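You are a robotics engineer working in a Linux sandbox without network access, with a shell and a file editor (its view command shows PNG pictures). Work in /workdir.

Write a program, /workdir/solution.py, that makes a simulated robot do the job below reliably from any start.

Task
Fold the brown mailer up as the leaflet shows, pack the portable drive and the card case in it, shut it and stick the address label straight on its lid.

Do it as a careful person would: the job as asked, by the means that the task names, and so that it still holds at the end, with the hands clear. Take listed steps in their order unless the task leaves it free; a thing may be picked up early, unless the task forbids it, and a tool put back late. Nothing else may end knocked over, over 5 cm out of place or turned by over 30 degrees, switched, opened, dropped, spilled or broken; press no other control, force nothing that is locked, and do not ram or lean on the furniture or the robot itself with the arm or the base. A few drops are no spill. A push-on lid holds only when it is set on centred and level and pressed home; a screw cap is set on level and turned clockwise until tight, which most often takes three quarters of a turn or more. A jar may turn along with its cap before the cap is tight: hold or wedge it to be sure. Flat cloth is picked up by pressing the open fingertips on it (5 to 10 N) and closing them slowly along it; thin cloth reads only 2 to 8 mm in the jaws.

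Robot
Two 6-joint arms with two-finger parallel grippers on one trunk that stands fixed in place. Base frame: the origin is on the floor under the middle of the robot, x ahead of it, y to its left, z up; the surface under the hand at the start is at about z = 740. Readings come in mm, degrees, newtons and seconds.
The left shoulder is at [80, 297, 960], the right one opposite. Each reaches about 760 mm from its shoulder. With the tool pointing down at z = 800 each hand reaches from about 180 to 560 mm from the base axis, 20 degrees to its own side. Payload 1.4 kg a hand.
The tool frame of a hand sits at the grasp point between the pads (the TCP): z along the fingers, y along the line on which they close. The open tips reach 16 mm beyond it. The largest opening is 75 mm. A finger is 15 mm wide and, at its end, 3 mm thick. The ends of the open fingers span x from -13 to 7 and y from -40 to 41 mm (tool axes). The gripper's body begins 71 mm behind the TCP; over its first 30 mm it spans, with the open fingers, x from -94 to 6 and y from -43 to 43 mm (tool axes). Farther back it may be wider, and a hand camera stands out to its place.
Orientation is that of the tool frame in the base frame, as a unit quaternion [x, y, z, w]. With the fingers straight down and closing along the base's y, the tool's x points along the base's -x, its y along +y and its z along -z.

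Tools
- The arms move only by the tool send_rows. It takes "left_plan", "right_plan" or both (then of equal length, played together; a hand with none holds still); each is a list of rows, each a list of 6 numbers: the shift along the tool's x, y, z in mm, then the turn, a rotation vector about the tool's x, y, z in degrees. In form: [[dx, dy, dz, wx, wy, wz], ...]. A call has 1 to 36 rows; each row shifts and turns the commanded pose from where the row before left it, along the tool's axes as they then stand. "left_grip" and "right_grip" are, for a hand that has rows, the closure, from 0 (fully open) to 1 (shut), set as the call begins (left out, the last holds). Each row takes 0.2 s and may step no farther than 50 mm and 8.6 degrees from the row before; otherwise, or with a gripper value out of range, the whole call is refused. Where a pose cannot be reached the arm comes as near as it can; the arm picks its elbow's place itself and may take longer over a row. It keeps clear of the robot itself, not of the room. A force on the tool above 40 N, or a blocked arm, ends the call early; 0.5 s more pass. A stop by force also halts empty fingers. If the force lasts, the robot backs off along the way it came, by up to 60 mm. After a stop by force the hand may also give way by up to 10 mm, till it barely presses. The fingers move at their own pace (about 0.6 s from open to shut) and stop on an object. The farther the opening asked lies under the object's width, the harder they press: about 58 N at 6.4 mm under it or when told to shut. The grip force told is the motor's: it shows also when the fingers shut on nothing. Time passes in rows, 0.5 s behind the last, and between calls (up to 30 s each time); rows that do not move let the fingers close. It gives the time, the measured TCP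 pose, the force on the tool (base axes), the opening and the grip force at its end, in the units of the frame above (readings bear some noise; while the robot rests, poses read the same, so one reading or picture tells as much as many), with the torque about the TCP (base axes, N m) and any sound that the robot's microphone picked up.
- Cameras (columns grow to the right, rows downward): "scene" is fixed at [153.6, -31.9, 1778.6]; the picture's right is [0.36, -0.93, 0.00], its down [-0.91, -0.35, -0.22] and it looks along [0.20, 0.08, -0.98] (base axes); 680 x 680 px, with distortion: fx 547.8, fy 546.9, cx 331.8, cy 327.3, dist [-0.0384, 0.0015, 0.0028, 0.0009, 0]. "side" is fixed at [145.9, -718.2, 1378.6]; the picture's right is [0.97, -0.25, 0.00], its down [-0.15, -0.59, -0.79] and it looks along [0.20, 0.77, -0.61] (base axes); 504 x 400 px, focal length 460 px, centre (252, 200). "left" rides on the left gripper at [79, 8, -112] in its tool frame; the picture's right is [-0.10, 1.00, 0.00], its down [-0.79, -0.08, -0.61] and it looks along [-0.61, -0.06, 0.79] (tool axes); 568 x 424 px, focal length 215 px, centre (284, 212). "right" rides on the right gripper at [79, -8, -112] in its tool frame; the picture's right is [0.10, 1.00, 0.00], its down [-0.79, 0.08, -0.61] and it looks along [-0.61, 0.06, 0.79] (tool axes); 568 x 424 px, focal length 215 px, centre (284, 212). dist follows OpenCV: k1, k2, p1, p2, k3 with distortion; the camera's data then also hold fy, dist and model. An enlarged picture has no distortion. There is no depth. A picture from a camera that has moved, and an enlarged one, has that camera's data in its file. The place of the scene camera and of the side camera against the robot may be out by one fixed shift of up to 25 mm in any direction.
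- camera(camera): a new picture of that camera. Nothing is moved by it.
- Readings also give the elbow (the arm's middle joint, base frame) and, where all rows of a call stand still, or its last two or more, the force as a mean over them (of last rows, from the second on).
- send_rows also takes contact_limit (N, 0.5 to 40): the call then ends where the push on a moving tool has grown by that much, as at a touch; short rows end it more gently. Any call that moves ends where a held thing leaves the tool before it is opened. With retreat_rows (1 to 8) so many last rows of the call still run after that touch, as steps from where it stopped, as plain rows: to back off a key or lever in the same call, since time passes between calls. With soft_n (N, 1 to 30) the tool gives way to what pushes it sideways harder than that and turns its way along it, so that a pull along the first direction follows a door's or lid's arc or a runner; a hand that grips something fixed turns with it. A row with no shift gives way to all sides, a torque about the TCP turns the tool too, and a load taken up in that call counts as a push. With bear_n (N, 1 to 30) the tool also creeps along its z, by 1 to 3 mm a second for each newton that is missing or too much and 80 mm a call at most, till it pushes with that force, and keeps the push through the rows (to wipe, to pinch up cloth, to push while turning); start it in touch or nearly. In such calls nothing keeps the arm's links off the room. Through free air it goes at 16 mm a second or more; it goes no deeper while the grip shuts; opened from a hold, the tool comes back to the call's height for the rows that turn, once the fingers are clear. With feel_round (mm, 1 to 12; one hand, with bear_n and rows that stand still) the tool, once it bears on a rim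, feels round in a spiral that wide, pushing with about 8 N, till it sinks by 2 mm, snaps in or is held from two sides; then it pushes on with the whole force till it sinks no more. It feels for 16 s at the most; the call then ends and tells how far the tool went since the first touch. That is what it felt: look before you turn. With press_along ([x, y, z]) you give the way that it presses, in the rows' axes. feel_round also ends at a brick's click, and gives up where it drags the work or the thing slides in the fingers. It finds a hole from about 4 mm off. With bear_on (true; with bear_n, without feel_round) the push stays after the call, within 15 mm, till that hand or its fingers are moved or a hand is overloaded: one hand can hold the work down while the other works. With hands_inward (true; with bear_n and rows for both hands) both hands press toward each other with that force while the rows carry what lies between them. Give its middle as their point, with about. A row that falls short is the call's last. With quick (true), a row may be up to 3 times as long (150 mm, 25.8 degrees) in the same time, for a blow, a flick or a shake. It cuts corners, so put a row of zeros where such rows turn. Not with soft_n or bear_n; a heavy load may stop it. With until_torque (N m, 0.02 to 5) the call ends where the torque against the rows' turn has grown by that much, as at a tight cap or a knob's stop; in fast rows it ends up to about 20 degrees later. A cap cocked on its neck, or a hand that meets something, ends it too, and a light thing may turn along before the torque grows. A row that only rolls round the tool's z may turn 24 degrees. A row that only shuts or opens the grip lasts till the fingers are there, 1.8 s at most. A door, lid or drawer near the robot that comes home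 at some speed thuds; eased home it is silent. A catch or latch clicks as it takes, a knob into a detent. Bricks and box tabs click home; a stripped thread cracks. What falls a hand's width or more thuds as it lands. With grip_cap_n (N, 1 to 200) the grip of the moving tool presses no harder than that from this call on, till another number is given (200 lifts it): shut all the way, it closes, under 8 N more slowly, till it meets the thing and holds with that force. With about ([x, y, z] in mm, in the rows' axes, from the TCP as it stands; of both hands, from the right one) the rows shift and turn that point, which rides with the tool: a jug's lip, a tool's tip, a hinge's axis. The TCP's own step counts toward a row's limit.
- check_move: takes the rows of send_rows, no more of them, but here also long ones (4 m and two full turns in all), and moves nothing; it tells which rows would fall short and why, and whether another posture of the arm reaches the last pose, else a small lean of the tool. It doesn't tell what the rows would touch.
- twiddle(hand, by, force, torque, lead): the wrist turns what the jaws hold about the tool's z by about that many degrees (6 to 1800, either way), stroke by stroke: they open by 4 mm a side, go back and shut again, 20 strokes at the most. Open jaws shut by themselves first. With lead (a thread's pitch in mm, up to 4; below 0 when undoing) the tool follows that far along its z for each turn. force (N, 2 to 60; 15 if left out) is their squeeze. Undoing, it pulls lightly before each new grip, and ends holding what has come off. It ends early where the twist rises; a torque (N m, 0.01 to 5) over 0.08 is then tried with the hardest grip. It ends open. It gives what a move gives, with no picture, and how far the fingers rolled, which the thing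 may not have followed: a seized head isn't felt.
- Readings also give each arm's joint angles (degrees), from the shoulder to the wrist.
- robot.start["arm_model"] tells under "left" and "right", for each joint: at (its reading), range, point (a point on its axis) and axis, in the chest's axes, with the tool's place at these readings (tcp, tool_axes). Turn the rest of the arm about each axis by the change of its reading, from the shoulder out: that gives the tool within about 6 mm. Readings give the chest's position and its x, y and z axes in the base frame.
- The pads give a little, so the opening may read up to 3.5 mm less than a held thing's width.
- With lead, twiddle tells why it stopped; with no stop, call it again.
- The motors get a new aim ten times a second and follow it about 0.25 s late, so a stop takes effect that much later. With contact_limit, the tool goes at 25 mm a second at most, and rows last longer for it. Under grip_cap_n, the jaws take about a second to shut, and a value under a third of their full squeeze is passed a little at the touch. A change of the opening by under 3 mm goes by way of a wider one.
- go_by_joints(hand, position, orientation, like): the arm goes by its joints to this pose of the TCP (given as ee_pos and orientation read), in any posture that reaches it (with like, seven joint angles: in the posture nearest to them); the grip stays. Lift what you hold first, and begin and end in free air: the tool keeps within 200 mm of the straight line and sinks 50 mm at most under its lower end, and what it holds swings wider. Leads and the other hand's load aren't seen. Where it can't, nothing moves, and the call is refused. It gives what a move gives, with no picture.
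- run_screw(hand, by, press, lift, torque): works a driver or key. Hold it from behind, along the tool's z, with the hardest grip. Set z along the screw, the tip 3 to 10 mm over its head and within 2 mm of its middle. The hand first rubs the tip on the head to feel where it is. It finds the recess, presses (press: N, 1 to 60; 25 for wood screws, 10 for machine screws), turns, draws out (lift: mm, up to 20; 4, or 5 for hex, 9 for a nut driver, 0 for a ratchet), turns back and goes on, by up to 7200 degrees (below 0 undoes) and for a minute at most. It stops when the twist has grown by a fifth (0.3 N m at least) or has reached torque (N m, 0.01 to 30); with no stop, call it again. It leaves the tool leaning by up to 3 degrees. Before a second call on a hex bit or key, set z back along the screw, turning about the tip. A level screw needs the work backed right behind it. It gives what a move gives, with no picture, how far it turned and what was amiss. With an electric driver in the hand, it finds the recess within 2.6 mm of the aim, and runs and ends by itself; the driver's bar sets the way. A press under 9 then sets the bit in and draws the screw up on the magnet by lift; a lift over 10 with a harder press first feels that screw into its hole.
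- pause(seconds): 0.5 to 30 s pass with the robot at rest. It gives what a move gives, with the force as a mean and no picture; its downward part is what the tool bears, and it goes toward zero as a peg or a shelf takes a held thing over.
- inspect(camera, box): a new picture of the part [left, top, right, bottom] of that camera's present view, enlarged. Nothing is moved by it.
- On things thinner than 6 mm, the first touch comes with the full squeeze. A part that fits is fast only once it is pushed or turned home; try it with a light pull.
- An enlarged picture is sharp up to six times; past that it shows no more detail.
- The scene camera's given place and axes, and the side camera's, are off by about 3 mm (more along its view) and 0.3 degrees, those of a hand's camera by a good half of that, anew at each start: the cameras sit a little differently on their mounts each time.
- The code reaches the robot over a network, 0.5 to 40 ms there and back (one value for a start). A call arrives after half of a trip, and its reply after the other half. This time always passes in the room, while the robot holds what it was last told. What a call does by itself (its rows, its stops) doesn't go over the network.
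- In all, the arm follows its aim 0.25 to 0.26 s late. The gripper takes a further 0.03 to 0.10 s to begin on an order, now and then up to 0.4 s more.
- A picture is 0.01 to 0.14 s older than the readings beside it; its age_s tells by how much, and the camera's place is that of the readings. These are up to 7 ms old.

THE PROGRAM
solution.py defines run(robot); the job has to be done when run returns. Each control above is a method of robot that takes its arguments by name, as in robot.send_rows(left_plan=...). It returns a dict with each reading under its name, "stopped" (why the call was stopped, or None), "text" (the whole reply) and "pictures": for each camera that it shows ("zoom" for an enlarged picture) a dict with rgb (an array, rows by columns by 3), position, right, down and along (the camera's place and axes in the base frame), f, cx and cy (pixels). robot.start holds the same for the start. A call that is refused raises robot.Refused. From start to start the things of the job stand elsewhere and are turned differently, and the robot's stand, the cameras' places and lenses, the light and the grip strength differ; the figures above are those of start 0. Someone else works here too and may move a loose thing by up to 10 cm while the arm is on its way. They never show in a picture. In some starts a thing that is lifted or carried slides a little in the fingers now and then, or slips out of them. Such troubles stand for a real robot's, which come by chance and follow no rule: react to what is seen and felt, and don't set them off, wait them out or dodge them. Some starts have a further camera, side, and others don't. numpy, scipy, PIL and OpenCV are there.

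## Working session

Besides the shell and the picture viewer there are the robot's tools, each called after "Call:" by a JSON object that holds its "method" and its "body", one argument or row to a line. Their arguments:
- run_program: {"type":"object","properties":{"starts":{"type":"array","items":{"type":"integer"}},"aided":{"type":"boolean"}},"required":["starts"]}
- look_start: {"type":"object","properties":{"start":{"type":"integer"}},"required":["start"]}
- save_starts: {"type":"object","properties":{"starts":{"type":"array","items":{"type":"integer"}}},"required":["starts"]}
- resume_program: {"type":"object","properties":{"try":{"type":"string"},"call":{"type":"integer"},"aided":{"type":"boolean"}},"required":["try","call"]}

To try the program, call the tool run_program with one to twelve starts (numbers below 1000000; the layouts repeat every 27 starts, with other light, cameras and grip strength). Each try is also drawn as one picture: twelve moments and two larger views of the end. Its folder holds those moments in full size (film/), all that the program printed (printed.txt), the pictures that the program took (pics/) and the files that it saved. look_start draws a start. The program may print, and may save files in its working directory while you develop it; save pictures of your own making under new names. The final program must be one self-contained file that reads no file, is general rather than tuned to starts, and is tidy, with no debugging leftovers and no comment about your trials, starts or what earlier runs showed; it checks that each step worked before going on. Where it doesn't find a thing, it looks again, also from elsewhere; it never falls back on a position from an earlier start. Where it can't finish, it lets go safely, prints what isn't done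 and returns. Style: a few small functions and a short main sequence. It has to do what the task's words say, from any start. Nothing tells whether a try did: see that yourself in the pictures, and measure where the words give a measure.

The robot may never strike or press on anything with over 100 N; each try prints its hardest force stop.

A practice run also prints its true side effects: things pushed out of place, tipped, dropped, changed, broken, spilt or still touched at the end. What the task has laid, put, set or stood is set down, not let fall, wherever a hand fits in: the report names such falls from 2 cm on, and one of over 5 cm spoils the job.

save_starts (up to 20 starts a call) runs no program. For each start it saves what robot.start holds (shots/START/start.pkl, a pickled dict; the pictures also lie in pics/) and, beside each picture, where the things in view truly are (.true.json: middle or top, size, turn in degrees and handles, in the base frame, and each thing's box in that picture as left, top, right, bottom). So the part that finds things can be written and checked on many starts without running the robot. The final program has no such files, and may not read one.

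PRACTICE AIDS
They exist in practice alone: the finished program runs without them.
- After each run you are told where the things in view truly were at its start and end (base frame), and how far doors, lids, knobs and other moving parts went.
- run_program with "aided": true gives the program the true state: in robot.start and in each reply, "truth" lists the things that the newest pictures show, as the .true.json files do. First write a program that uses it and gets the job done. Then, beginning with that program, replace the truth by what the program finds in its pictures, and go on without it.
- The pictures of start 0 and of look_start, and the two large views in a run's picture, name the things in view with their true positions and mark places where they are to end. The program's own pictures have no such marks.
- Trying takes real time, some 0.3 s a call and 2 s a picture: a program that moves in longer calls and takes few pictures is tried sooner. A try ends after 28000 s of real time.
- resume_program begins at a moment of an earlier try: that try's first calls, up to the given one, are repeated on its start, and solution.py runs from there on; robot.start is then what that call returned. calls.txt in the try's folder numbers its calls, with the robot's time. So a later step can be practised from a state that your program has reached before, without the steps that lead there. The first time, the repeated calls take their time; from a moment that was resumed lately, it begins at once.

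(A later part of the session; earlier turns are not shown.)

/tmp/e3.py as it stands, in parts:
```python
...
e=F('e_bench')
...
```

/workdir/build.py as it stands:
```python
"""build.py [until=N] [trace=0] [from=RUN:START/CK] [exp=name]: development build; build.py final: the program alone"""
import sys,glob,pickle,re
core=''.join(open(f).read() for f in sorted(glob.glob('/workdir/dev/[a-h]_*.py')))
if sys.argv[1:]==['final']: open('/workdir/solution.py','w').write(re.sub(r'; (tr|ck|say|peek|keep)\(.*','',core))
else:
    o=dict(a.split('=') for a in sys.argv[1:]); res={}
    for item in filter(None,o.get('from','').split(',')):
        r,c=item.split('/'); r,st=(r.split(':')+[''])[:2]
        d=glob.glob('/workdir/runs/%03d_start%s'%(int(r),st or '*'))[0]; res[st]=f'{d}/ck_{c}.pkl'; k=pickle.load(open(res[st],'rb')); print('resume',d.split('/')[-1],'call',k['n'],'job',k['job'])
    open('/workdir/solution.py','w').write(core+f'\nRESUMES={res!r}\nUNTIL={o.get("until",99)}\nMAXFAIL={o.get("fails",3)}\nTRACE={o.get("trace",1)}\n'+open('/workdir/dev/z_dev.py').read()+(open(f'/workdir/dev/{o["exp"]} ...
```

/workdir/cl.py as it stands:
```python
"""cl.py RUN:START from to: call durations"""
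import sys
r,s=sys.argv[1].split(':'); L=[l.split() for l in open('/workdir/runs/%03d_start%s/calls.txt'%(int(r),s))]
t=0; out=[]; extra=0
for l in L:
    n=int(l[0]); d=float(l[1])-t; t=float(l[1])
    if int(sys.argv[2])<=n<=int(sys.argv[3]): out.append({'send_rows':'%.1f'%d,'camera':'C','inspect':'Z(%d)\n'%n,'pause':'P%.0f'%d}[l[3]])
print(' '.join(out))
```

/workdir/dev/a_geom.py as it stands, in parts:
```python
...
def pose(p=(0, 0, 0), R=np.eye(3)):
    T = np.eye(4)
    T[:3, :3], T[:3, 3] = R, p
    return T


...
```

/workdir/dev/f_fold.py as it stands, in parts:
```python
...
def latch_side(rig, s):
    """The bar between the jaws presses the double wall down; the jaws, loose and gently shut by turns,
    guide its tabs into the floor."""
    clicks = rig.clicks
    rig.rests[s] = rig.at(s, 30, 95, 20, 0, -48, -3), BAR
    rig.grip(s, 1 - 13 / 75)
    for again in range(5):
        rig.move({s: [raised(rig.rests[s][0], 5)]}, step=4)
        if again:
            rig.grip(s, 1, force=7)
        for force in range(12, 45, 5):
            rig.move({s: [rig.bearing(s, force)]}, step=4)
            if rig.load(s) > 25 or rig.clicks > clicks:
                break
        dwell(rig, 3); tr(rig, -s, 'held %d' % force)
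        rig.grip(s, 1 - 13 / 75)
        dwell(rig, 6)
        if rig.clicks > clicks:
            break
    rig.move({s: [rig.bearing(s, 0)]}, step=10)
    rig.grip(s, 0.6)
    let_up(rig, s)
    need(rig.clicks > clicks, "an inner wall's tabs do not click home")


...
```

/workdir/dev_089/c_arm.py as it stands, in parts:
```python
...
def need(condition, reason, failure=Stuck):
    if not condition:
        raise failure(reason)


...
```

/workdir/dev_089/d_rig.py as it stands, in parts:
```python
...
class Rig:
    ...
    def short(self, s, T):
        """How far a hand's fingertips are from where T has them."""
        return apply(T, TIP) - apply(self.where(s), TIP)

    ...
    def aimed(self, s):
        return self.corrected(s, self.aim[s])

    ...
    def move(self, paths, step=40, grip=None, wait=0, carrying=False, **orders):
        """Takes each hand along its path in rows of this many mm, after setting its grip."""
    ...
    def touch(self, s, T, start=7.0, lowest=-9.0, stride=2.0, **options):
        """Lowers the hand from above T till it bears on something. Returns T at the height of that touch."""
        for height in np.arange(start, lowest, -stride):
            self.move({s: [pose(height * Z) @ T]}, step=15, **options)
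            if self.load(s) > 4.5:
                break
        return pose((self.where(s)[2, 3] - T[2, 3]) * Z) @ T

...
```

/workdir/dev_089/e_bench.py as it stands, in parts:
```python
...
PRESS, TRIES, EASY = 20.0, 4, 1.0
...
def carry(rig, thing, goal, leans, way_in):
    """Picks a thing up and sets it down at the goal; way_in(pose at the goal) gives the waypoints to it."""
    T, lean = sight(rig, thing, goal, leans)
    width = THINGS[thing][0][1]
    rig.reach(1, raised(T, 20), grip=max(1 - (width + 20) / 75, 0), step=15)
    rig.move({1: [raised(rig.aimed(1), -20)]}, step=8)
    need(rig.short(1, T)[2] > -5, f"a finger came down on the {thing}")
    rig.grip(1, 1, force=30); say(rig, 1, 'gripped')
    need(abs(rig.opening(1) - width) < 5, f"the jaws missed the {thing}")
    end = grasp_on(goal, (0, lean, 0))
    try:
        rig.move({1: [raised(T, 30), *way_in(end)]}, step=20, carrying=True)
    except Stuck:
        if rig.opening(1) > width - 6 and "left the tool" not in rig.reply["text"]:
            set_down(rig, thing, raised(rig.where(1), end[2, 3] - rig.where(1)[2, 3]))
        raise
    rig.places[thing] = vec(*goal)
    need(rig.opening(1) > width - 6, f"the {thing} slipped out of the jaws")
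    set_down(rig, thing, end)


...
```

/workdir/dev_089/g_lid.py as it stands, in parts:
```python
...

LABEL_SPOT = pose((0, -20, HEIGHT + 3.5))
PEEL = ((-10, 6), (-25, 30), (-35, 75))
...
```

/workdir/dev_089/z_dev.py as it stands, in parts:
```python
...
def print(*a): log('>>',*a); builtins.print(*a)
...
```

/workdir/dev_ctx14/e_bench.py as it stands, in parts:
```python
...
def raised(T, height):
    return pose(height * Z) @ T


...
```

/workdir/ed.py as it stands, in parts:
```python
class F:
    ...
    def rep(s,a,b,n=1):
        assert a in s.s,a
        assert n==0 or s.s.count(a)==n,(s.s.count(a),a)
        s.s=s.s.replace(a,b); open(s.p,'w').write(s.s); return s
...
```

```bash
cd /workdir && python3 cl.py 90:116 30 130; python3 cl.py 90:120 30 130; echo; python3 cl.py 90:116 700 830;  python3 cl.py 90:120 740 880; grep -n "say(\|tr(\|peek(" dev/f_fold.py | cut -c1-170 | tail -22
```

```text
C C Z(32)
 2.5 C 0.9 C 1.4 C 1.3 C 6.3 C 1.6 C 1.3 1.1 2.3 4.7 1.2 1.5 2.3 1.6 1.7 3.3 C 1.0 C 1.1 1.1 2.4 2.9 0.7 0.7 0.7 0.8 0.8 0.7 1.7 1.1 1.3 C 0.9 C 2.2 C C Z(77)
 4.4 0.7 0.8 0.7 0.7 0.7 0.7 0.8 0.7 0.7 2.5 1.0 0.7 0.7 0.7 0.7 0.7 0.8 2.5 1.1 1.4 0.9 0.9 1.2 1.1 1.1 1.1 1.1 2.8 C C Z(109)
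 4.1 0.7 0.7 0.8 0.7 0.7 0.7 0.7 0.8 3.1 0.9 0.7 0.7 0.7 0.8 0.7 0.7 0.7 1.0 0.7 0.7
C C Z(32)
 2.7 C 1.0 C 1.4 C 1.4 C 6.5 C 1.4 C 1.2 1.2 2.3 5.2 0.7 0.8 0.7 0.8 2.2 1.3 0.8 C 1.0 C 3.3 C 1.0 C 1.1 1.2 2.5 3.0 1.2 1.5 2.4 1.3 1.8 2.0 C C Z(75)
 2.8 0.8 0.8 0.7 0.8 0.7 0.8 0.7 0.8 0.7 4.3 0.7 0.8 0.7 0.8 0.7 0.8 2.4 1.3 1.0 1.0 0.7 0.8 1.3 1.2 1.1 1.2 1.2 2.8 C C Z(107)
 3.9 1.0 0.7 0.8 0.7 0.8 0.7 0.8 0.7 3.6 0.8 0.7 0.8 0.7 0.8 0.7 0.8 0.9 1.0 0.8 0.7 0.8 0.7

P4 1.5 P6 1.8 1.7 1.1 1.1 2.4 C C Z(710)
 5.4 0.7 0.7 0.7 0.8 0.7 0.7 1.1 1.5 0.8 0.7 1.1 1.4 1.1 2.9 C C Z(728)
 2.7 2.7 C 0.9 C 1.6 C 1.4 0.7 1.1 2.3 7.6 0.7 0.7 0.7 0.7 0.8 0.7 0.7 0.7 0.8 0.7 1.7 1.3 0.9 C 2.0 2.4 C 1.1 C 1.2 1.1 2.5 6.7 0.8 0.7 0.7 0.7 0.8 0.7 0.7 0.7 1.7 1.4 0.9 C 1.8 C C Z(779)
 1.7 2.5 0.9 0.7 0.8 0.7 1.3 C Z(788)
 3.6 1.5 2.5 3.3 2.1 1.8 3.1 2.4 1.9 1.1 2.2 1.3 C C Z(803)
 2.9 2.5 0.9 0.7 0.7 1.4 C Z(811)
 3.4 3.7 1.5 1.2 1.4 1.5 P20 3.6 3.0 1.9 1.1 2.2 1.4 C C Z(827)
 2.8 2.6 0.9
1.9 1.2 1.3 1.8 1.7 1.2 P4 1.6 P6 3.8 1.7 2.0 P4 1.5 P7 1.1 1.8 1.1 1.2 2.2 C C Z(762)
 5.8 0.8 0.7 0.8 0.8 0.7 0.8 0.9 1.4 1.0 0.8 0.8 0.7 1.2 1.3 1.2 3.2 C C Z(782)
 2.8 2.5 C 1.0 C 1.2 0.8 1.2 2.3 7.2 0.7 0.8 0.7 0.8 0.7 0.8 0.7 1.6 1.1 1.3 C 2.1 2.2 C 1.0 C 1.1 1.2 2.3 6.4 0.7 0.8 0.8 0.7 0.8 0.7 0.8 0.7 1.8 1.3 1.2 C 1.9 C C Z(828)
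 1.9 2.6 0.9 0.8 0.7 0.8 1.3 C Z(837)
 3.6 1.6 2.4 3.3 2.2 1.7 3.2 2.5 1.8 1.2 2.1 1.7 C C Z(852)
 3.0 2.6 1.0 0.7 0.8 0.7 1.4 C Z(861)
 3.4 3.9 1.5 1.2 1.0 0.9 P21 3.5 2.8 1.7 1.2 2.1 1.6 C C Z(877)
 3.1 2.6 0.7
28:    level = (rig.touch(s, pad(0, 6, 2)) - pad(0, 6))[2, 3]; say(rig, s, 'touched', pad(0, 0, level))
30:    rig.move({s: [rig.pushing(s, pad(0, 0, level), (0, -push, -6))], **counter}, step=8); say(rig, s, 'at edge', pad(0, 0, level))
33:        rig.move({s: [rig.pushing(s, T, (0, -push, 2 * (angle > 5) - angle / 12))]}, step=step); say(rig, s, str(angle), T)
83:        rig.move({1: [rig.pushing(1, pose(rig.mailer[:3, :3] @ along * out) @ T, (force + extra) * across)]}, step=14); say(rig, 1, '%.0f %.0f push %.1f out %.1f' % (*
100:    rig.move({1: [T]}, step=10); tr(rig, 1, 'at wing')
101:    rig.grip(1, 1, force=15); say(rig, 1, 'pinched')
116:    swing_wing(rig, ((10, 0, 36, 20), (22, 0, 34, 14), (35, 0, 32, 7), (48, 0, 31, -1), (60, 0, 30, -9)), [1] * 5); tr(rig, -1, 'tipped')
130:    swing_wing(rig, [wing_stage(back) for back in backs], backs / 30); tr(rig, -1, 'up')
142:    swing_wing(rig, [wing_stage(back, 18) for back in backs], (backs - rig.angles["back"]) / 22); tr(rig, -1, 'over')
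164:              -1: [rig.bearing(-1, PRESS, (-0.6 * force * sind(angle), 0)) for angle, force in way]}, step=8); tr(rig, -1, 'over')
202:    rig.move({s: [finger(angle, np.interp(angle, (0, 55, 70, most), (15, 21, 21, 13))) for angle in stages]}, step=8); tr(rig, -s, 'over')
256:        sweep_side(rig, s); tr(rig, s, 'swept')
262:    rig.grip(s, 1 - 28 / 75); tr(rig, s, 'narrowed')
266:        rig.move({s: [jaws(*stage)]}, step=4); say(rig, s, str(stage))
286:        dwell(rig, 3); tr(rig, -s, 'held %d' % force)
```

```bash
cd /workdir && python3 - <<'EOF'
import glob,re,cv2,numpy as np
num=lambda f:int(re.match(r'\d+',f.split('/')[-1])[0])
T=[]
for s in (124,129,128,112,111,130):
    fs=sorted(glob.glob('runs/090_start%d/pics/*_right.png'%s),key=num)
    print([f.split('/')[-1] for f in fs[-6:]])
    # camera calls from the end: label check, see, (confirm none), after peel, before pinch
    for f in fs[-4:-2]:
        i=cv2.imread(f).astype(np.float32); i=np.clip(i*115/i.mean(),0,255).astype(np.uint8); i=cv2.resize(i,(400,300),interpolation=cv2.INTER_AREA); cv2.putText(i,'%d '%s+f.split('/')[-1],(3,14),0,0.5,(0,255,255),1); T.append(i)
cv2.imwrite('m.png',np.vstack([np.hstack(T[k:k+4]) for k in range(0,12,4)]))
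EOF
```

```text
['1048_right.png', '1055_right.png', '1058_right.png', '1065_right.png', '1114_right.png', '1116_right.png']
['959_right.png', '966_right.png', '969_right.png', '975_right.png', '1022_right.png', '1024_right.png']
['955_right.png', '962_right.png', '965_right.png', '971_right.png', '1021_right.png', '1023_right.png']
['920_right.png', '927_right.png', '930_right.png', '939_right.png', '988_right.png', '990_right.png']
['888_right.png', '895_right.png', '898_right.png', '905_right.png', '954_right.png', '956_right.png']
['930_right.png', '938_right.png', '941_right.png', '948_right.png', '996_right.png', '998_right.png']
```

View /workdir/m.png

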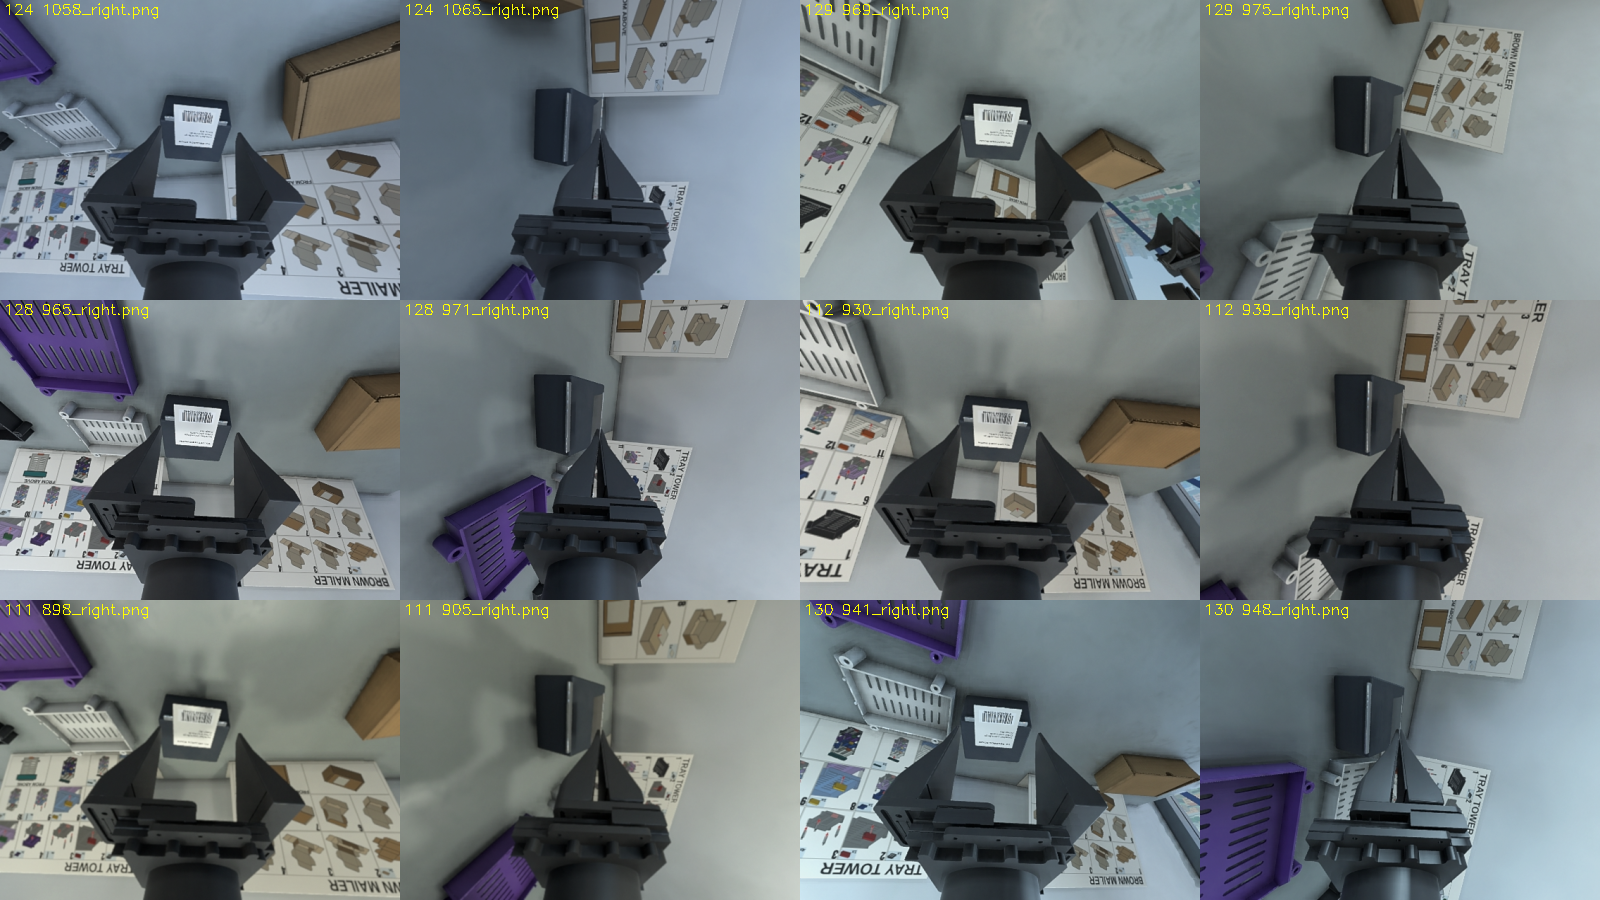

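```bash
cd /workdir && for f in runs/08[6789]_start*/log.txt; do grep -H -B3 -A3 "TXT.*passed its limit" $f | cut -c1-175 | sed 's/runs.//; s/.log.txt//' | grep -v "Backing off"; done | head -70
```

```text
088_start64-804 (95, 32, 0, 2) l at 26 97 28 -0 -45 0 lag 0 -0 1 F -1 1 1 w 28.5
088_start64-814   held 37 F[26, 0] w[13.7, 0.0]  box 399 -29 2 err -1 -2 -0 oL=11 
088_start64-826   held 37 F[25, 0] w[2.9, 0.0]  box 399 -29 2 err -5 -1 1 beL=94 feL=95 
088_start64:  TXT 827 close_side/latch_side stopped in row 1 (left hand): the force on the tool passed its limit at 40 N (the readings are from after the stop); t
088_start64-839   held 37 F[25, 0] w[3.4, 0.0]  box 399 -29 2 err 0 -3 2  
088_start64-851   held 37 F[25, 0] w[3.4, 0.0]  box 399 -29 2 err -1 -3 1  
088_start64-864   held 42 F[28, 0] w[3.2, 0.0]  box 399 -29 2 err 1 -1 2 feL=93 
088_start65-475 (95, 32, 0, 2) r at 38 86 40 1 -48 2 lag -11 10 -11 F -3 1 8 w 28.4
088_start65-  TXT 478 close_side/latch_side stopped in row 7 (right hand): the held thing left the tool; the commanded pose is now the measured one
088_start65-  TXT 481 close_side/latch_side stopped in row 3 (right hand): the held thing left the tool; the commanded pose is now the measured one
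088_start65:  TXT 486 close_side/latch_side stopped in row 3 (right hand): the force on the tool passed its limit at 40 N (the readings are from after the stop); 
088_start65-487 stuck  box 407 -25 -1 err -17 -7 1 TILT1 iR=109 tR=68 feR=90 
088_start65-495 look close_sides q0.17 box 407 -25 -1 err 108 185 -41 TILT37 oR=89(seen 0) iR=107(seen 25) tR=52(seen 0) beR=89(seen 80) feR=89(seen 83) 
--
088_start65-1001 stuck  box 410 -24 23 err -9 5 -10 beL=74 feL=65 
088_start65-1009 look close_sides q0.92 box 419 -30 32 err -0 -1 -1 feR=90(seen 85) tR=81(seen 71) 
088_start65:  TXT 1010 drag/plant stopped in row 10 (left hand): the force on the tool passed its limit at 40 N (the readings are from after the stop); the comman
088_start65-1011 stuck  box 419 -30 32 err -0 172 -25 wL=-2 
088_start65-1019 look turn_ear/bring q0.37 box 419 -30 32 err 2 174 -25 tR=81(seen 71) feR=90(seen 85) beR=90(seen 85) 
089_start106-189 look raise_walls q0.97 box 311 -103 2 err 1 1 -0  
089_start106-198 look lift_back/hold_down q0.97 box 311 -103 2 err 1 1 -0 front=26 back=0 
089_start106-201   at wing F[1, 25] w[29.6, 0.0]  box 311 -103 2 err -0 1 -0 wL=48 
089_start106:  TXT 202 lift_back/pinch_wing stopped in row 1 (right hand): the force on the tool passed its limit at 40 N (the readings are from after the stop); 
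089_start106-203 pinched l at 204 96 16 10 -25 48 lag -1 -1 3 F -1 2 -0 w 2.8
089_start106-204   0 16 push 0.5 out 0.0 short -4.4 -1.0 2.7 F 2 -1 -3 other -2 2 21
089_start106-205   0 32 push 1.5 out -0.1 short -2.8 -1.6 2.4 F 1 -0 -5 other -2 0 21
089_start82-414 look turn_ear/bring q0.96 box 404 64 -1 err -1 -0 1  
089_start82-442 look turn_ear/bring q0.96 box 402 76 -1 err -1 0 -0  
089_start82-452 look pin_floor/hold_down q0.95 box 402 77 -1 err -1 1 -0 back=78 
089_start82:  TXT 453 turn_ears/turn_ear stopped in row 18 (left hand): the force on the tool passed its limit at 40 N (the readings are from after the stop); the
089_start82-454 stuck  box 402 77 -1 err -1 -0 -0 beR=-5 
089_start82-462 look turn_ears q0.97 box 403 78 -1 err -1 0 -0  
089_start88-61 drive goal 24.11 [570. 268.   0.] true ([301.0, 253.0, 749.0], -35.0)
089_start88-63 drive 1 0.94 [300.6 250.  -34. ] true ([301.0, 253.0, 749.0], -35.0)
089_start88-65 drive 1 0.93 [299.9 251.4 -34. ] true ([301.0, 253.0, 749.0], -35.0)
089_start88:  TXT 67 set_aside/carry stopped in row 3 (left hand): the force on the tool passed its limit at 40 N (the readings are from after the stop); the comm
089_start88-68 stuck  box 273 -33 34 err -0 -3 -0  
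089_start88-71 drive goal 24.11 [570. 268.   0.] true ([301.0, 253.0, 749.0], -35.0)
089_start88-73 drive 1 0.93 [299.9 250.8 -34. ] true ([301.0, 253.0, 749.0], -35.0)
089_start88-75 drive 1 0.93 [299.8 249.5 -34. ] true ([301.0, 253.0, 749.0], -35.0)
089_start88:  TXT 77 set_aside/carry stopped in row 3 (left hand): the force on the tool passed its limit at 40 N (the readings are from after the stop); the comm
089_start88-78 stuck  box 273 -33 34 err -0 -3 -0  
089_start88-80 drive goal 24.11 [570. 268.   0.] true ([301.0, 253.0, 749.0], -35.0)
```

```bash
cd /workdir && cp -r dev dev_090 && grep -n "raised(rig.aimed(1), -20)" -A2 dev/e_bench.py && grep -n "for again in range" dev/f_fold.py && cat > /tmp/e.py <<'EOF'
from ed import F
F('f_fold').rep("for again in range(5):","for again in range(2 * TRIES):")
F('e_bench').rep("""    rig.move({1: [raised(rig.aimed(1), -20)]}, step=8)
    need(rig.short(1, T)[2] > -5,""","""    rig.touch(1, raised(rig.aimed(1), -20), start=12, lowest=-1, stride=3)
    need(rig.short(1, T)[2] > -7,""")
F('g_lid').rep("LABEL_SPOT = pose((0, -20,","LABEL_SPOT = pose((-1.5, -20,")
EOF
python3 -c "import sys; sys.path.insert(0,'.'); exec(open('/tmp/e.py').read())"; diff -r dev dev_090; python3 build.py fails=8 trace=0 && time ./mk.sh 2>&1 | tail -32 | cut -c1-200
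```

```text
279:    rig.move({1: [raised(rig.aimed(1), -20)]}, step=8)
280-    need(rig.short(1, T)[2] > -5, f"a finger came down on the {thing}")
281-    rig.grip(1, 1, force=30); say(rig, 1, 'gripped')
278:    for again in range(5):
diff -r dev/e_bench.py dev_090/e_bench.py
279,280c279,280
<     rig.touch(1, raised(rig.aimed(1), -20), start=12, lowest=-1, stride=3)
<     need(rig.short(1, T)[2] > -7, f"a finger came down on the {thing}")
---
>     rig.move({1: [raised(rig.aimed(1), -20)]}, step=8)
>     need(rig.short(1, T)[2] > -5, f"a finger came down on the {thing}")
diff -r dev/f_fold.py dev_090/f_fold.py
278c278
<     for again in range(2 * TRIES):
---
>     for again in range(5):
diff -r dev/g_lid.py dev_090/g_lid.py
185c185
< LABEL_SPOT = pose((-1.5, -20, HEIGHT + 3.5))
---
> LABEL_SPOT = pose((0, -20, HEIGHT + 3.5))
start 2: 1035 ['d 570,413 c25'] [[385, 31, 0], [408, 47, 0], [400, 180, 0], [408, 47, 0], [370, -25, 0]]
    put_in/carry: slabl 6; 
start 3: 1042 ['d 570,276 c25', 'c 560,206 c22'] [[385, -100, 0], [408, -25, 0], [400, 33, 0], [408, -25, 0], [370, -25, 0]]
start 4: 1044 ['c 560,338 c25', 'd 570,268 c22'] [[367, -42, 0], [408, -24, 0], [400, 110, 0], [408, -24, 0], [370, -25, 0]]
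    blank1@0.1: leaflet 0; blank1@0.2: leaflet 1; blank1@0.3: leaflet 3; blank1@0.4: leaflet 6; 
start 5: 1050 ['c 560,292 c23', 'd 570,222 c22'] [[328, -100, 0], [408, -25, 0], [400, 21, 0], [408, -25, 0], [370, -25, 0]]
start 6: 1046 ['c 560,339 c25', 'd 570,269 c22'] [[310, -51, 0], [408, -25, 0], [400, 80, 0], [408, -25, 0], [370, -25, 0]]
start 7: 1057 ['c 560,343 c23', 'd 570,273 c22'] [[283, -57, 0], [390, -25, 0], [390, 49, 0], [390, -25, 0], [370, -25, 0], [357, -25, 0]]
start 8: 1049 ['c 560,342 c25', 'd 570,272 c22'] [[385, -48, 0], [408, -25, 0], [400, 33, 0], [408, -25, 0], [370, -25, 0]]
start 9: 1037 ['d 570,408 c25'] [[385, 26, 0], [408, 30, 0], [400, 160, 0], [408, 30, 0], [370, -25, 0]]
start 10: 1042 ['c 560,338 c25', 'd 560,278 c12'] [[385, -25, 0], [408, -25, 0], [400, 57, 0], [408, -25, 0], [370, -25, 0]]
start 11: 1012 ['d 570,342 c25', 'c 560,272 c22'] [[385, -48, 0], [408, -25, 0], [370, -25, 0]]
    blank1@0.1: leaflet 1; blank1@0.2: leaflet 5; 
start 12: 1017 ['c 560,307 c23', 'd 570,237 c22'] [[388, -93, 0], [408, -25, 0], [370, -25, 0]]
start 13: 1045 ['d 570,288 c25', 'c 560,218 c22'] [[376, -100, 0], [408, -25, 0], [400, 12, 0], [408, -25, 0], [370, -25, 0]]
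start 14: 1014 ['c 560,307 c20', 'd 610,237 c22'] [[427, -93, 0], [408, -25, 0], [370, -25, 0]]
start 15: 1026 ['d 570,345 c25', 'c 560,275 c22'] [[408, -25, 0], [400, 77, 0], [408, -25, 0], [370, -25, 0]]
start 16: 1049 ['d 590,399 c20', 'c 560,329 c22'] [[385, -3, 0], [408, 54, 0], [400, 184, 0], [408, 54, 0], [370, -25, 0]]
start 17: 1045 ['c 560,304 c23', 'd 570,234 c22'] [[367, -96, 0], [408, -25, 0], [400, 22, 0], [408, -25, 0], [370, -25, 0]]
    blank1@0.1: leaflet 0; blank1@0.2: leaflet 0; blank1@0.3: leaflet 2; blank1@0.4: leaflet 5; 
start 18: 1050 ['d 570,339 c25', 'c 560,269 c22'] [[328, -51, 0], [408, 34, 0], [400, 164, 0], [408, 34, 0], [370, -25, 0]]
    blank1@0.1: feeder 3; 
start 19: 1045 ['d 570,337 c25', 'c 560,267 c22'] [[370, -33, 0], [408, -8, 0], [400, 122, 0], [408, -8, 0], [370, -25, 0]]
start 20: 1033 ['d 560,418 c13'] [[433, -25, 0], [408, -25, 0], [400, 70, 0], [408, -25, 0], [370, -25, 0]]
start 21: 1037 ['d 670,327 c24'] [[385, -63, 0], [408, -25, 0], [400, 74, 0], [408, -25, 0], [370, -25, 0]]
    put_in/carry: slabl 6; 
start 22: 1026 ['c 560,316 c23', 'd 570,246 c22', 'd 570,246 c22'] [[322, -84, 0], [408, -25, 0], [370, -25, 0]]
    blank1@0.4: leaflet 6; blank1@0.5: leaflet 6; blank1@0.6: leaflet 6; blank1@0.7: leaflet 6; 
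start 23: 1046 ['c 560,286 c23', 'd 570,216 c20'] [[379, -85, 0], [408, -25, 0], [400, 41, 0], [408, -25, 0], [370, -25, 0]]
start 24: 1021 ['c 560,280 c23', 'd 570,210 c22'] [[292, -100, 0], [399, -25, 0], [370, -25, 0]]
start 25: 1047 ['c 560,301 c23', 'd 570,231 c22'] [[331, -99, 0], [408, -25, 0], [400, 0, 0], [408, -25, 0], [370, -25, 0]]
start 26: 1053 ['c 560,310 c23', 'd 570,240 c22'] [[325, -90, 0], [408, -25, 0], [400, 48, 0], [408, -25, 0], [370, -25, 0]]
real	1m33.059s
user	2m53.806s
sys	0m1.691s
```

Call:
{"method": "run_program", "body": {
  "starts": [158,159,161,185,186,188,142,136,151,149,160,137],
  "aided": true
}}

```text
start 158: the program ran to its end; ended at 1506 s after 1026 calls; force stops 1, the hardest at 40 N; side effects: none; picture: runs/091_start158/film.png
truly, at the start (base frame, mm): brown mailer middle [363.0, -161.0, 741.0], turned -87.0 degrees; portable drive middle [282.0, 264.0, 749.0], turned 84.0 degrees; brown mailer inside top [367.0, -160.0, 743.0], turned -87.0 degrees; card case middle [442.0, 268.0, 748.0], turned -168.0 degrees; address label middle [477.0, -413.0, 815.0], turned -85.0 degrees; brown mailer left inner wall middle [354.0, 38.0, 741.0], turned to 0.0 degrees (shut 90.0, open 0.0); brown mailer front wall middle [271.0, -165.0, 741.0], turned to 0.0 degrees (shut 90.0, open 0.0); brown mailer left wall top middle [356.0, 4.0, 741.0], turned to 0.0 degrees (shut 90.0, open 0.0); brown mailer right outer wall middle [369.0, -290.0, 741.0], turned to 0.0 degrees (shut 90.0, open 0.0); brown mailer right front ear middle [278.0, -287.0, 741.0], turned to -0.0 degrees (shut 90.0, open 0.0); brown mailer left outer wall middle [357.0, -31.0, 741.0], turned to 0.0 degrees (shut 90.0, open 0.0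); brown mailer right wall top middle [371.0, -325.0, 741.0], turned to 0.0 degrees (shut 90.0, open 0.0); brown mailer back wall middle [457.0, -156.0, 741.0], turned to -0.0 degrees (shut 90.0, open 0.0); brown mailer left front ear middle [266.0, -43.0, 741.0], turned to -0.0 degrees (shut 90.0, open 0.0); brown mailer right back ear middle [461.0, -279.0, 741.0], turned to 0.0 degrees (shut 90.0, open 0.0); brown mailer right inner wall middle [373.0, -360.0, 741.0], turned to 0.0 degrees (shut 90.0, open 0.0)
truly, at the end (base frame, mm): brown mailer middle [374.0, -73.0, 741.0], turned -84.0 degrees; portable drive middle [389.0, -97.0, 752.0], turned 6.0 degrees; brown mailer inside top [378.0, -72.0, 743.0], turned -84.0 degrees; card case middle [371.0, -30.0, 751.0], turned -174.0 degrees; address label middle [477.0, -413.0, 815.0], turned -85.0 degrees; brown mailer right lid wing middle [441.0, -176.0, 865.0], turned to 0.2 degrees (shut 90.0, open 0.0); brown mailer right wall top middle [384.0, -167.0, 805.0], turned to 79.7 degrees (shut 90.0, open 0.0); brown mailer right front ear middle [347.0, -171.0, 774.0], turned to 89.5 degrees (shut 90.0, open 0.0); brown mailer right outer wall middle [384.0, -171.0, 773.0], turned to 89.6 degrees (shut 90.0, open 0.0); brown mailer right inner wall middle [384.0, -164.0, 775.0], turned to 99.5 degrees (shut 90.0, open 0.0); brown mailer right back ear middle [417.0, -164.0, 771.0], turned to 89.6 degrees (shut 90.0, open 0.0); brown mailer left lid wing middle [411.0, 42.0, 865.0], turned to 15.9 degrees (shut 90.0, open 0.0); brown mailer tuck flap middle [399.0, -70.0, 934.0], turned to 64.8 degrees (shut 90.0, open 0.0); brown mailer left wall top middle [363.0, 22.0, 805.0], turned to 82.6 degrees (shut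 90.0, open 0.0); brown mailer lid middle [429.0, -67.0, 864.0], turned to 2.9 degrees (shut 90.0, open 0.0); brown mailer front wall middle [309.0, -80.0, 773.0], turned to 83.9 degrees (shut 90.0, open 0.0)
truly, parts that move: brown mailer left inner wall turns from 90 (shut) to 0 (open) degrees: 0 at the start, -0.1 to 135.1 on the way, 96.7 at the end; brown mailer front wall turns from 90 (shut) to 0 (open) degrees: 0 at the start, 0 to 143.3 on the way, 83.9 at the end; brown mailer left wall top turns from 90 (shut) to 0 (open) degrees: 0 at the start, -4.9 to 84.8 on the way, 82.6 at the end; brown mailer right outer wall turns from 90 (shut) to 0 (open) degrees: 0 at the start, -2 to 90.7 on the way, 89.6 at the end; brown mailer right front ear turns from 90 (shut) to 0 (open) degrees: -0 at the start, -19.5 to 134.4 on the way, 89.5 at the end; brown mailer left outer wall turns from 90 (shut) to 0 (open) degrees: 0 at the start, -0.1 to 90.4 on the way, 89.6 at the end; brown mailer right wall top turns from 90 (shut) to 0 (open) degrees: 0 at the start, -0.3 to 81.1 on the way, 79.7 at the end; brown mailer back wall turns from 90 (shut) to 0 (open) degrees: -0 at the start, -0.4 to 101.2 on the way, 91.2 at the end
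Backing off, as stopped in row 10 (left hand): the held thing left the tool; the commanded pose is now the measured one.
Backing off, as stopped in row 14 (left hand): the held thing left the tool; the commanded pose is now the measured one.
Backing off, as the mailer has been moved.
Backing off, as the mailer has been moved.
Backing off, as stopped in row 13 (left hand): the force on the tool passed its limit at 40 N (the readings are from after the stop); the commanded pose is now the measured one.
Backing off, as a hand fell short of its aim.
Not done: folding the lid's flap and wings the mailer cannot be slid to where there is room call 1026 real 1573

start 159: the program ran to its end; ended at 1692 s after 1067 calls; force stops 0; side effects: none; picture: runs/091_start159/film.png
truly, at the start (base frame, mm): brown mailer middle [224.0, -161.0, 741.0], turned -90.0 degrees; portable drive middle [224.0, 128.0, 749.0], turned -130.0 degrees; brown mailer inside top [228.0, -161.0, 743.0], turned -90.0 degrees; card case middle [488.0, 110.0, 748.0], turned 178.0 degrees; address label middle [342.0, -538.0, 815.0], turned -62.0 degrees; brown mailer left back ear middle [315.0, -38.0, 741.0], turned to 0.0 degrees (shut 90.0, open 0.0); brown mailer left outer wall middle [223.0, -31.0, 741.0], turned to 0.0 degrees (shut 90.0, open 0.0); brown mailer left wall top middle [223.0, 4.0, 741.0], turned to 0.0 degrees (shut 90.0, open 0.0); brown mailer right back ear middle [317.0, -283.0, 741.0], turned to 0.0 degrees (shut 90.0, open 0.0); brown mailer right wall top middle [225.0, -326.0, 741.0], turned to 0.0 degrees (shut 90.0, open 0.0); brown mailer right outer wall middle [225.0, -291.0, 741.0], turned to 0.0 degrees (shut 90.0, open 0.0); brown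 mailer right inner wall middle [225.0, -360.0, 741.0], turned to 0.0 degrees (shut 90.0, open 0.0); brown mailer left inner wall middle [223.0, 38.0, 741.0], turned to 0.0 degrees (shut 90.0, open 0.0); brown mailer right lid wing middle [410.0, -270.0, 741.0], turned to 0.0 degrees (shut 90.0, open 0.0); brown mailer left lid wing middle [409.0, -49.0, 741.0], turned to 0.0 degrees (shut 90.0, open 0.0); brown mailer left front ear middle [132.0, -39.0, 741.0], turned to -0.0 degrees (shut 90.0, open 0.0)
truly, at the end (base frame, mm): brown mailer middle [491.0, -24.0, 741.0], turned -79.0 degrees; portable drive middle [503.0, -50.0, 752.0], turned 10.0 degrees; brown mailer inside top [495.0, -23.0, 743.0], turned -79.0 degrees; card case middle [462.0, 6.0, 751.0], turned -170.0 degrees; address label middle [496.0, -45.0, 812.0], turned -82.0 degrees; brown mailer left wall top middle [473.0, 70.0, 805.0], turned to 82.9 degrees (shut 90.0, open 0.0); brown mailer right wall top middle [509.0, -117.0, 805.0], turned to 78.2 degrees (shut 90.0, open 0.0); brown mailer right front ear middle [472.0, -124.0, 774.0], turned to 89.5 degrees (shut 90.0, open 0.0); brown mailer left outer wall middle [473.0, 73.0, 773.0], turned to 89.6 degrees (shut 90.0, open 0.0); leaflet middle [636.0, -178.0, 889.0], turned -91.0 degrees; brown mailer right outer wall middle [509.0, -120.0, 773.0], turned to 89.7 degrees (shut 90.0, open 0.0); brown mailer left back ear middle [506.0, 76.0, 771.0], turned to 89.6 degrees (shut 90.0, open 0.0); brown mailer left lid wing middle [473.0, 57.0, 788.0], turned to 100.7 degrees (shut 90.0, open 0.0); brown mailer right lid wing middle [504.0, -105.0, 788.0], turned to 101.2 degrees (shut 90.0, open 0.0); brown mailer left inner wall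 middle [474.0, 66.0, 774.0], turned to 96.4 degrees (shut 90.0, open 0.0); brown mailer right inner wall middle [508.0, -113.0, 775.0], turned to 101.0 degrees (shut 90.0, open 0.0)
truly, parts that move: brown mailer left back ear turns from 90 (shut) to 0 (open) degrees: 0 at the start, -16.6 to 133.4 on the way, 89.6 at the end; brown mailer left outer wall turns from 90 (shut) to 0 (open) degrees: 0 at the start, -0.1 to 90.4 on the way, 89.6 at the end; brown mailer left wall top turns from 90 (shut) to 0 (open) degrees: 0 at the start, -1.6 to 89.6 on the way, 82.9 at the end; brown mailer right back ear turns from 90 (shut) to 0 (open) degrees: 0 at the start, -23.7 to 134.6 on the way, 89.6 at the end; brown mailer right wall top turns from 90 (shut) to 0 (open) degrees: 0 at the start, -5.1 to 80.2 on the way, 78.2 at the end; brown mailer right outer wall turns from 90 (shut) to 0 (open) degrees: 0 at the start, -0.7 to 90.9 on the way, 89.7 at the end; brown mailer right inner wall turns from 90 (shut) to 0 (open) degrees: 0 at the start, 0 to 120.3 on the way, 101 at the end; brown mailer left inner wall turns from 90 (shut) to 0 (open) degrees: 0 at the start, -0.1 to 111.2 on the way, 96.4 at the end
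done: calls 1067 t=1691 real 1833 cpu 71

start 161: the program ran to its end; ended at 1707 s after 1123 calls; force stops 0; side effects: none; picture: runs/091_start161/film.png
truly, at the start (base frame, mm): brown mailer middle [270.0, -78.0, 741.0], turned -103.0 degrees; portable drive middle [247.0, 194.0, 749.0], turned -140.0 degrees; brown mailer inside top [274.0, -79.0, 743.0], turned -103.0 degrees; card case middle [506.0, 100.0, 748.0], turned -31.0 degrees; address label middle [460.0, -423.0, 815.0], turned -70.0 degrees; brown mailer right back ear middle [332.0, -218.0, 741.0], turned to 0.0 degrees (shut 90.0, open 0.0); brown mailer left wall top middle [307.0, 82.0, 741.0], turned to 0.0 degrees (shut 90.0, open 0.0); brown mailer left outer wall middle [299.0, 48.0, 741.0], turned to 0.0 degrees (shut 90.0, open 0.0); brown mailer left inner wall middle [315.0, 116.0, 741.0], turned to 0.0 degrees (shut 90.0, open 0.0); brown mailer left back ear middle [387.0, 20.0, 741.0], turned to 0.0 degrees (shut 90.0, open 0.0); brown mailer right outer wall middle [241.0, -205.0, 741.0], turned to 0.0 degrees (shut 90.0, open 0.0); brown mailer right wall top middle [233.0, -239.0, 741.0], turned to 0.0 degrees (shut 90.0, open 0.0); brown mailer right lid wing middle [426.0, -227.0, 741.0], turned to 0.0 degrees (shut 90.0, open 0.0); brown mailer right inner wall middle [225.0, -272.0, 741.0], turned to 0.0 degrees (shut 90.0, open 0.0); brown mailer left front ear middle [208.0, 62.0, 741.0], turned to -0.0 degrees (shut 90.0, open 0.0); brown mailer back wall middle [361.0, -99.0, 741.0], turned to -0.0 degrees (shut 90.0, open 0.0)
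truly, at the end (base frame, mm): brown mailer middle [494.0, -29.0, 741.0], turned -79.0 degrees; portable drive middle [508.0, -49.0, 752.0], turned 12.0 degrees; brown mailer inside top [498.0, -28.0, 743.0], turned -79.0 degrees; card case middle [489.0, 6.0, 751.0], turned 11.0 degrees; address label middle [500.0, -50.0, 804.0], turned -79.0 degrees; brown mailer right wall top middle [512.0, -122.0, 805.0], turned to 81.0 degrees (shut 90.0, open 0.0); brown mailer left wall top middle [475.0, 65.0, 805.0], turned to 86.7 degrees (shut 90.0, open 0.0); brown mailer right front ear middle [476.0, -129.0, 774.0], turned to 89.5 degrees (shut 90.0, open 0.0); brown mailer right outer wall middle [513.0, -125.0, 773.0], turned to 89.6 degrees (shut 90.0, open 0.0); label feeder middle [496.0, -409.0, 777.0], turned -70.0 degrees; brown mailer left outer wall middle [475.0, 68.0, 773.0], turned to 89.6 degrees (shut 90.0, open 0.0); brown mailer right inner wall middle [512.0, -118.0, 775.0], turned to 98.2 degrees (shut 90.0, open 0.0); brown mailer right lid wing middle [510.0, -109.0, 779.0], turned to 101.4 degrees (shut 90.0, open 0.0); brown mailer left inner wall middle [476.0, 61.0, 774.0], turned to 92.7 degrees (shut 90.0, open 0.0); brown mailer left lid wing middle [478.0, 53.0, 779.0], turned to 99.9 degrees (shut 90.0, open 0.0); brown mailer left front ear middle [439.0, 57.0, 774.0], turned to 89.5 degrees (shut 90.0, open 0.0)
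truly, parts that move: brown mailer right back ear turns from 90 (shut) to 0 (open) degrees: 0 at the start, -16.5 to 137.6 on the way, 89.6 at the end; brown mailer left wall top turns from 90 (shut) to 0 (open) degrees: 0 at the start, -5 to 88.8 on the way, 86.7 at the end; brown mailer left outer wall turns from 90 (shut) to 0 (open) degrees: 0 at the start, -0.1 to 90.4 on the way, 89.6 at the end; brown mailer left inner wall turns from 90 (shut) to 0 (open) degrees: 0 at the start, -0.1 to 135.6 on the way, 92.7 at the end; brown mailer left back ear turns from 90 (shut) to 0 (open) degrees: 0 at the start, -14.9 to 134.5 on the way, 89.5 at the end; brown mailer right outer wall turns from 90 (shut) to 0 (open) degrees: 0 at the start, -1.2 to 92.1 on the way, 89.6 at the end; brown mailer right wall top turns from 90 (shut) to 0 (open) degrees: 0 at the start, -0.3 to 83.7 on the way, 81 at the end; brown mailer right lid wing turns from 90 (shut) to 0 (open) degrees: 0 at the start, 0 to 170.3 on the way, 101.4 at the end
Backing off, as stopped in row 26 (left hand): the held thing left the tool; the commanded pose is now the measured one.
Backing off, as the jaws missed the card case.
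done: calls 1123 t=1706 real 1815 cpu 71

start 185: the program ran to its end; ended at 1658 s after 1102 calls; force stops 0; side effects: none; picture: runs/091_start185/film.png
truly, at the start (base frame, mm): brown mailer middle [363.0, -161.0, 741.0], turned -87.0 degrees; portable drive middle [282.0, 264.0, 749.0], turned 84.0 degrees; brown mailer inside top [367.0, -160.0, 743.0], turned -87.0 degrees; card case middle [442.0, 268.0, 748.0], turned -168.0 degrees; address label middle [477.0, -413.0, 815.0], turned -85.0 degrees; brown mailer left inner wall middle [354.0, 38.0, 741.0], turned to 0.0 degrees (shut 90.0, open 0.0); brown mailer right outer wall middle [369.0, -290.0, 741.0], turned to 0.0 degrees (shut 90.0, open 0.0); brown mailer left wall top middle [356.0, 4.0, 741.0], turned to 0.0 degrees (shut 90.0, open 0.0); brown mailer right front ear middle [278.0, -287.0, 741.0], turned to -0.0 degrees (shut 90.0, open 0.0); brown mailer left front ear middle [266.0, -43.0, 741.0], turned to -0.0 degrees (shut 90.0, open 0.0); brown mailer right wall top middle [371.0, -325.0, 741.0], turned to 0.0 degrees (shut 90.0, open 0.0); brown mailer left outer wall middle [357.0, -31.0, 741.0], turned to 0.0 degrees (shut 90.0, open 0.0); brown mailer front wall middle [271.0, -165.0, 741.0], turned to 0.0 degrees (shut 90.0, open 0.0); brown mailer right inner wall middle [373.0, -360.0, 741.0], turned to 0.0 degrees (shut 90.0, open 0.0); brown mailer right back ear middle [461.0, -279.0, 741.0], turned to 0.0 degrees (shut 90.0, open 0.0); brown mailer back wall middle [457.0, -156.0, 741.0], turned to -0.0 degrees (shut 90.0, open 0.0)
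truly, at the end (base frame, mm): brown mailer middle [492.0, -25.0, 741.0], turned -79.0 degrees; portable drive middle [505.0, -51.0, 752.0], turned 11.0 degrees; address label middle [499.0, -47.0, 805.0], turned -80.0 degrees; brown mailer left wall top middle [474.0, 68.0, 805.0], turned to 87.8 degrees (shut 90.0, open 0.0); brown mailer right wall top middle [510.0, -119.0, 805.0], turned to 77.8 degrees (shut 90.0, open 0.0); brown mailer right front ear middle [473.0, -126.0, 774.0], turned to 89.5 degrees (shut 90.0, open 0.0); brown mailer left outer wall middle [473.0, 71.0, 773.0], turned to 89.6 degrees (shut 90.0, open 0.0); brown mailer right outer wall middle [510.0, -122.0, 773.0], turned to 89.7 degrees (shut 90.0, open 0.0); brown mailer left back ear middle [507.0, 74.0, 771.0], turned to 89.6 degrees (shut 90.0, open 0.0); brown mailer left inner wall middle [475.0, 64.0, 774.0], turned to 91.5 degrees (shut 90.0, open 0.0); label feeder middle [515.0, -410.0, 777.0], turned -85.0 degrees; brown mailer right inner wall middle [509.0, -115.0, 775.0], turned to 101.4 degrees (shut 90.0, open 0.0); brown mailer left lid wing middle [476.0, 56.0, 779.0], turned to 100.1 degrees (shut 90.0, open 0.0); brown mailer left front ear middle [437.0, 61.0, 774.0], turned to 89.5 degrees (shut 90.0, open 0.0); brown mailer right lid wing middle [507.0, -106.0, 779.0], turned to 101.5 degrees (shut 90.0, open 0.0); brown mailer right back ear middle [542.0, -112.0, 771.0], turned to 89.6 degrees (shut 90.0, open 0.0)
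truly, parts that move: brown mailer left inner wall turns from 90 (shut) to 0 (open) degrees: 0 at the start, -0.1 to 111.8 on the way, 91.5 at the end; brown mailer right outer wall turns from 90 (shut) to 0 (open) degrees: 0 at the start, -0.5 to 91.3 on the way, 89.7 at the end; brown mailer left wall top turns from 90 (shut) to 0 (open) degrees: 0 at the start, -3.3 to 89.8 on the way, 87.8 at the end; brown mailer right front ear turns from 90 (shut) to 0 (open) degrees: -0 at the start, -14.9 to 136.2 on the way, 89.5 at the end; brown mailer left front ear turns from 90 (shut) to 0 (open) degrees: -0 at the start, -14.9 to 138.4 on the way, 89.5 at the end; brown mailer right wall top turns from 90 (shut) to 0 (open) degrees: 0 at the start, -0.3 to 80.3 on the way, 77.8 at the end; brown mailer left outer wall turns from 90 (shut) to 0 (open) degrees: 0 at the start, -0.1 to 90.4 on the way, 89.6 at the end; brown mailer front wall turns from 90 (shut) to 0 (open) degrees: 0 at the start, 0 to 142 on the way, 84.4 at the end
Backing off, as stopped in row 10 (left hand): the held thing left the tool; the commanded pose is now the measured one.
Backing off, as the drive is not where it was seen.
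done: calls 1102 t=1658 real 1762 cpu 72

start 186: the program ran to its end; ended at 1488 s after 938 calls; force stops 0; side effects: none; picture: runs/091_start186/film.png
truly, at the start (base frame, mm): brown mailer middle [224.0, -161.0, 741.0], turned -90.0 degrees; portable drive middle [224.0, 128.0, 749.0], turned -130.0 degrees; brown mailer inside top [228.0, -161.0, 743.0], turned -90.0 degrees; card case middle [488.0, 110.0, 748.0], turned 178.0 degrees; address label middle [342.0, -538.0, 815.0], turned -62.0 degrees; brown mailer left wall top middle [223.0, 4.0, 741.0], turned to 0.0 degrees (shut 90.0, open 0.0); brown mailer left inner wall middle [223.0, 38.0, 741.0], turned to 0.0 degrees (shut 90.0, open 0.0); brown mailer left outer wall middle [223.0, -31.0, 741.0], turned to 0.0 degrees (shut 90.0, open 0.0); brown mailer left back ear middle [315.0, -38.0, 741.0], turned to 0.0 degrees (shut 90.0, open 0.0); brown mailer right back ear middle [317.0, -283.0, 741.0], turned to 0.0 degrees (shut 90.0, open 0.0); brown mailer left front ear middle [132.0, -39.0, 741.0], turned to -0.0 degrees (shut 90.0, open 0.0); brown mailer left lid wing middle [409.0, -49.0, 741.0], turned to 0.0 degrees (shut 90.0, open 0.0); brown mailer right outer wall middle [225.0, -291.0, 741.0], turned to 0.0 degrees (shut 90.0, open 0.0); brown mailer right wall top middle [225.0, -326.0, 741.0], turned to 0.0 degrees (shut 90.0, open 0.0); brown mailer back wall middle [317.0, -160.0, 741.0], turned to -0.0 degrees (shut 90.0, open 0.0); brown mailer right inner wall middle [225.0, -360.0, 741.0], turned to 0.0 degrees (shut 90.0, open 0.0)
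truly, at the end (base frame, mm): brown mailer middle [490.0, -25.0, 741.0], turned -79.0 degrees; portable drive middle [504.0, -45.0, 752.0], turned 10.0 degrees; card case middle [460.0, 7.0, 751.0], turned -169.0 degrees; address label middle [499.0, -44.0, 812.0], turned -79.0 degrees; brown mailer right wall top middle [509.0, -118.0, 805.0], turned to 81.9 degrees (shut 90.0, open 0.0); brown mailer left wall top middle [472.0, 68.0, 805.0], turned to 86.7 degrees (shut 90.0, open 0.0); brown mailer right front ear middle [473.0, -126.0, 774.0], turned to 89.5 degrees (shut 90.0, open 0.0); leaflet middle [638.0, -179.0, 889.0], turned -91.0 degrees; brown mailer right outer wall middle [510.0, -122.0, 773.0], turned to 89.6 degrees (shut 90.0, open 0.0); brown mailer right lid wing middle [504.0, -107.0, 788.0], turned to 100.8 degrees (shut 90.0, open 0.0); brown mailer left outer wall middle [471.0, 72.0, 773.0], turned to 89.6 degrees (shut 90.0, open 0.0); brown mailer right inner wall middle [508.0, -115.0, 774.0], turned to 97.4 degrees (shut 90.0, open 0.0); brown mailer left back ear middle [504.0, 75.0, 771.0], turned to 89.6 degrees (shut 90.0, open 0.0); brown mailer left inner wall middle [472.0, 65.0, 774.0], turned to 92.6 degrees (shut 90.0, open 0.0); brown mailer left lid wing middle [471.0, 56.0, 788.0], turned to 100.6 degrees (shut 90.0, open 0.0); brown mailer left front ear middle [435.0, 61.0, 774.0], turned to 89.5 degrees (shut 90.0, open 0.0)
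truly, parts that move: brown mailer left wall top turns from 90 (shut) to 0 (open) degrees: 0 at the start, -0.3 to 90.2 on the way, 86.7 at the end; brown mailer left inner wall turns from 90 (shut) to 0 (open) degrees: 0 at the start, -0.1 to 111.2 on the way, 92.6 at the end; brown mailer left outer wall turns from 90 (shut) to 0 (open) degrees: 0 at the start, -0.1 to 90.4 on the way, 89.6 at the end; brown mailer left back ear turns from 90 (shut) to 0 (open) degrees: 0 at the start, -14 to 131.7 on the way, 89.6 at the end; brown mailer right back ear turns from 90 (shut) to 0 (open) degrees: 0 at the start, -14 to 134.8 on the way, 89.6 at the end; brown mailer left front ear turns from 90 (shut) to 0 (open) degrees: -0 at the start, -23.8 to 137.9 on the way, 89.5 at the end; brown mailer left lid wing turns from 90 (shut) to 0 (open) degrees: 0 at the start, -26.4 to 167.9 on the way, 100.6 at the end; brown mailer right outer wall turns from 90 (shut) to 0 (open) degrees: 0 at the start, -1 to 91.4 on the way, 89.6 at the end
Not done: pressing the label on the label does not lie straight on the lid call 938 real 1599

start 188: the program ran to its end; ended at 1702 s after 1088 calls; force stops 0; side effects: none; picture: runs/091_start188/film.png
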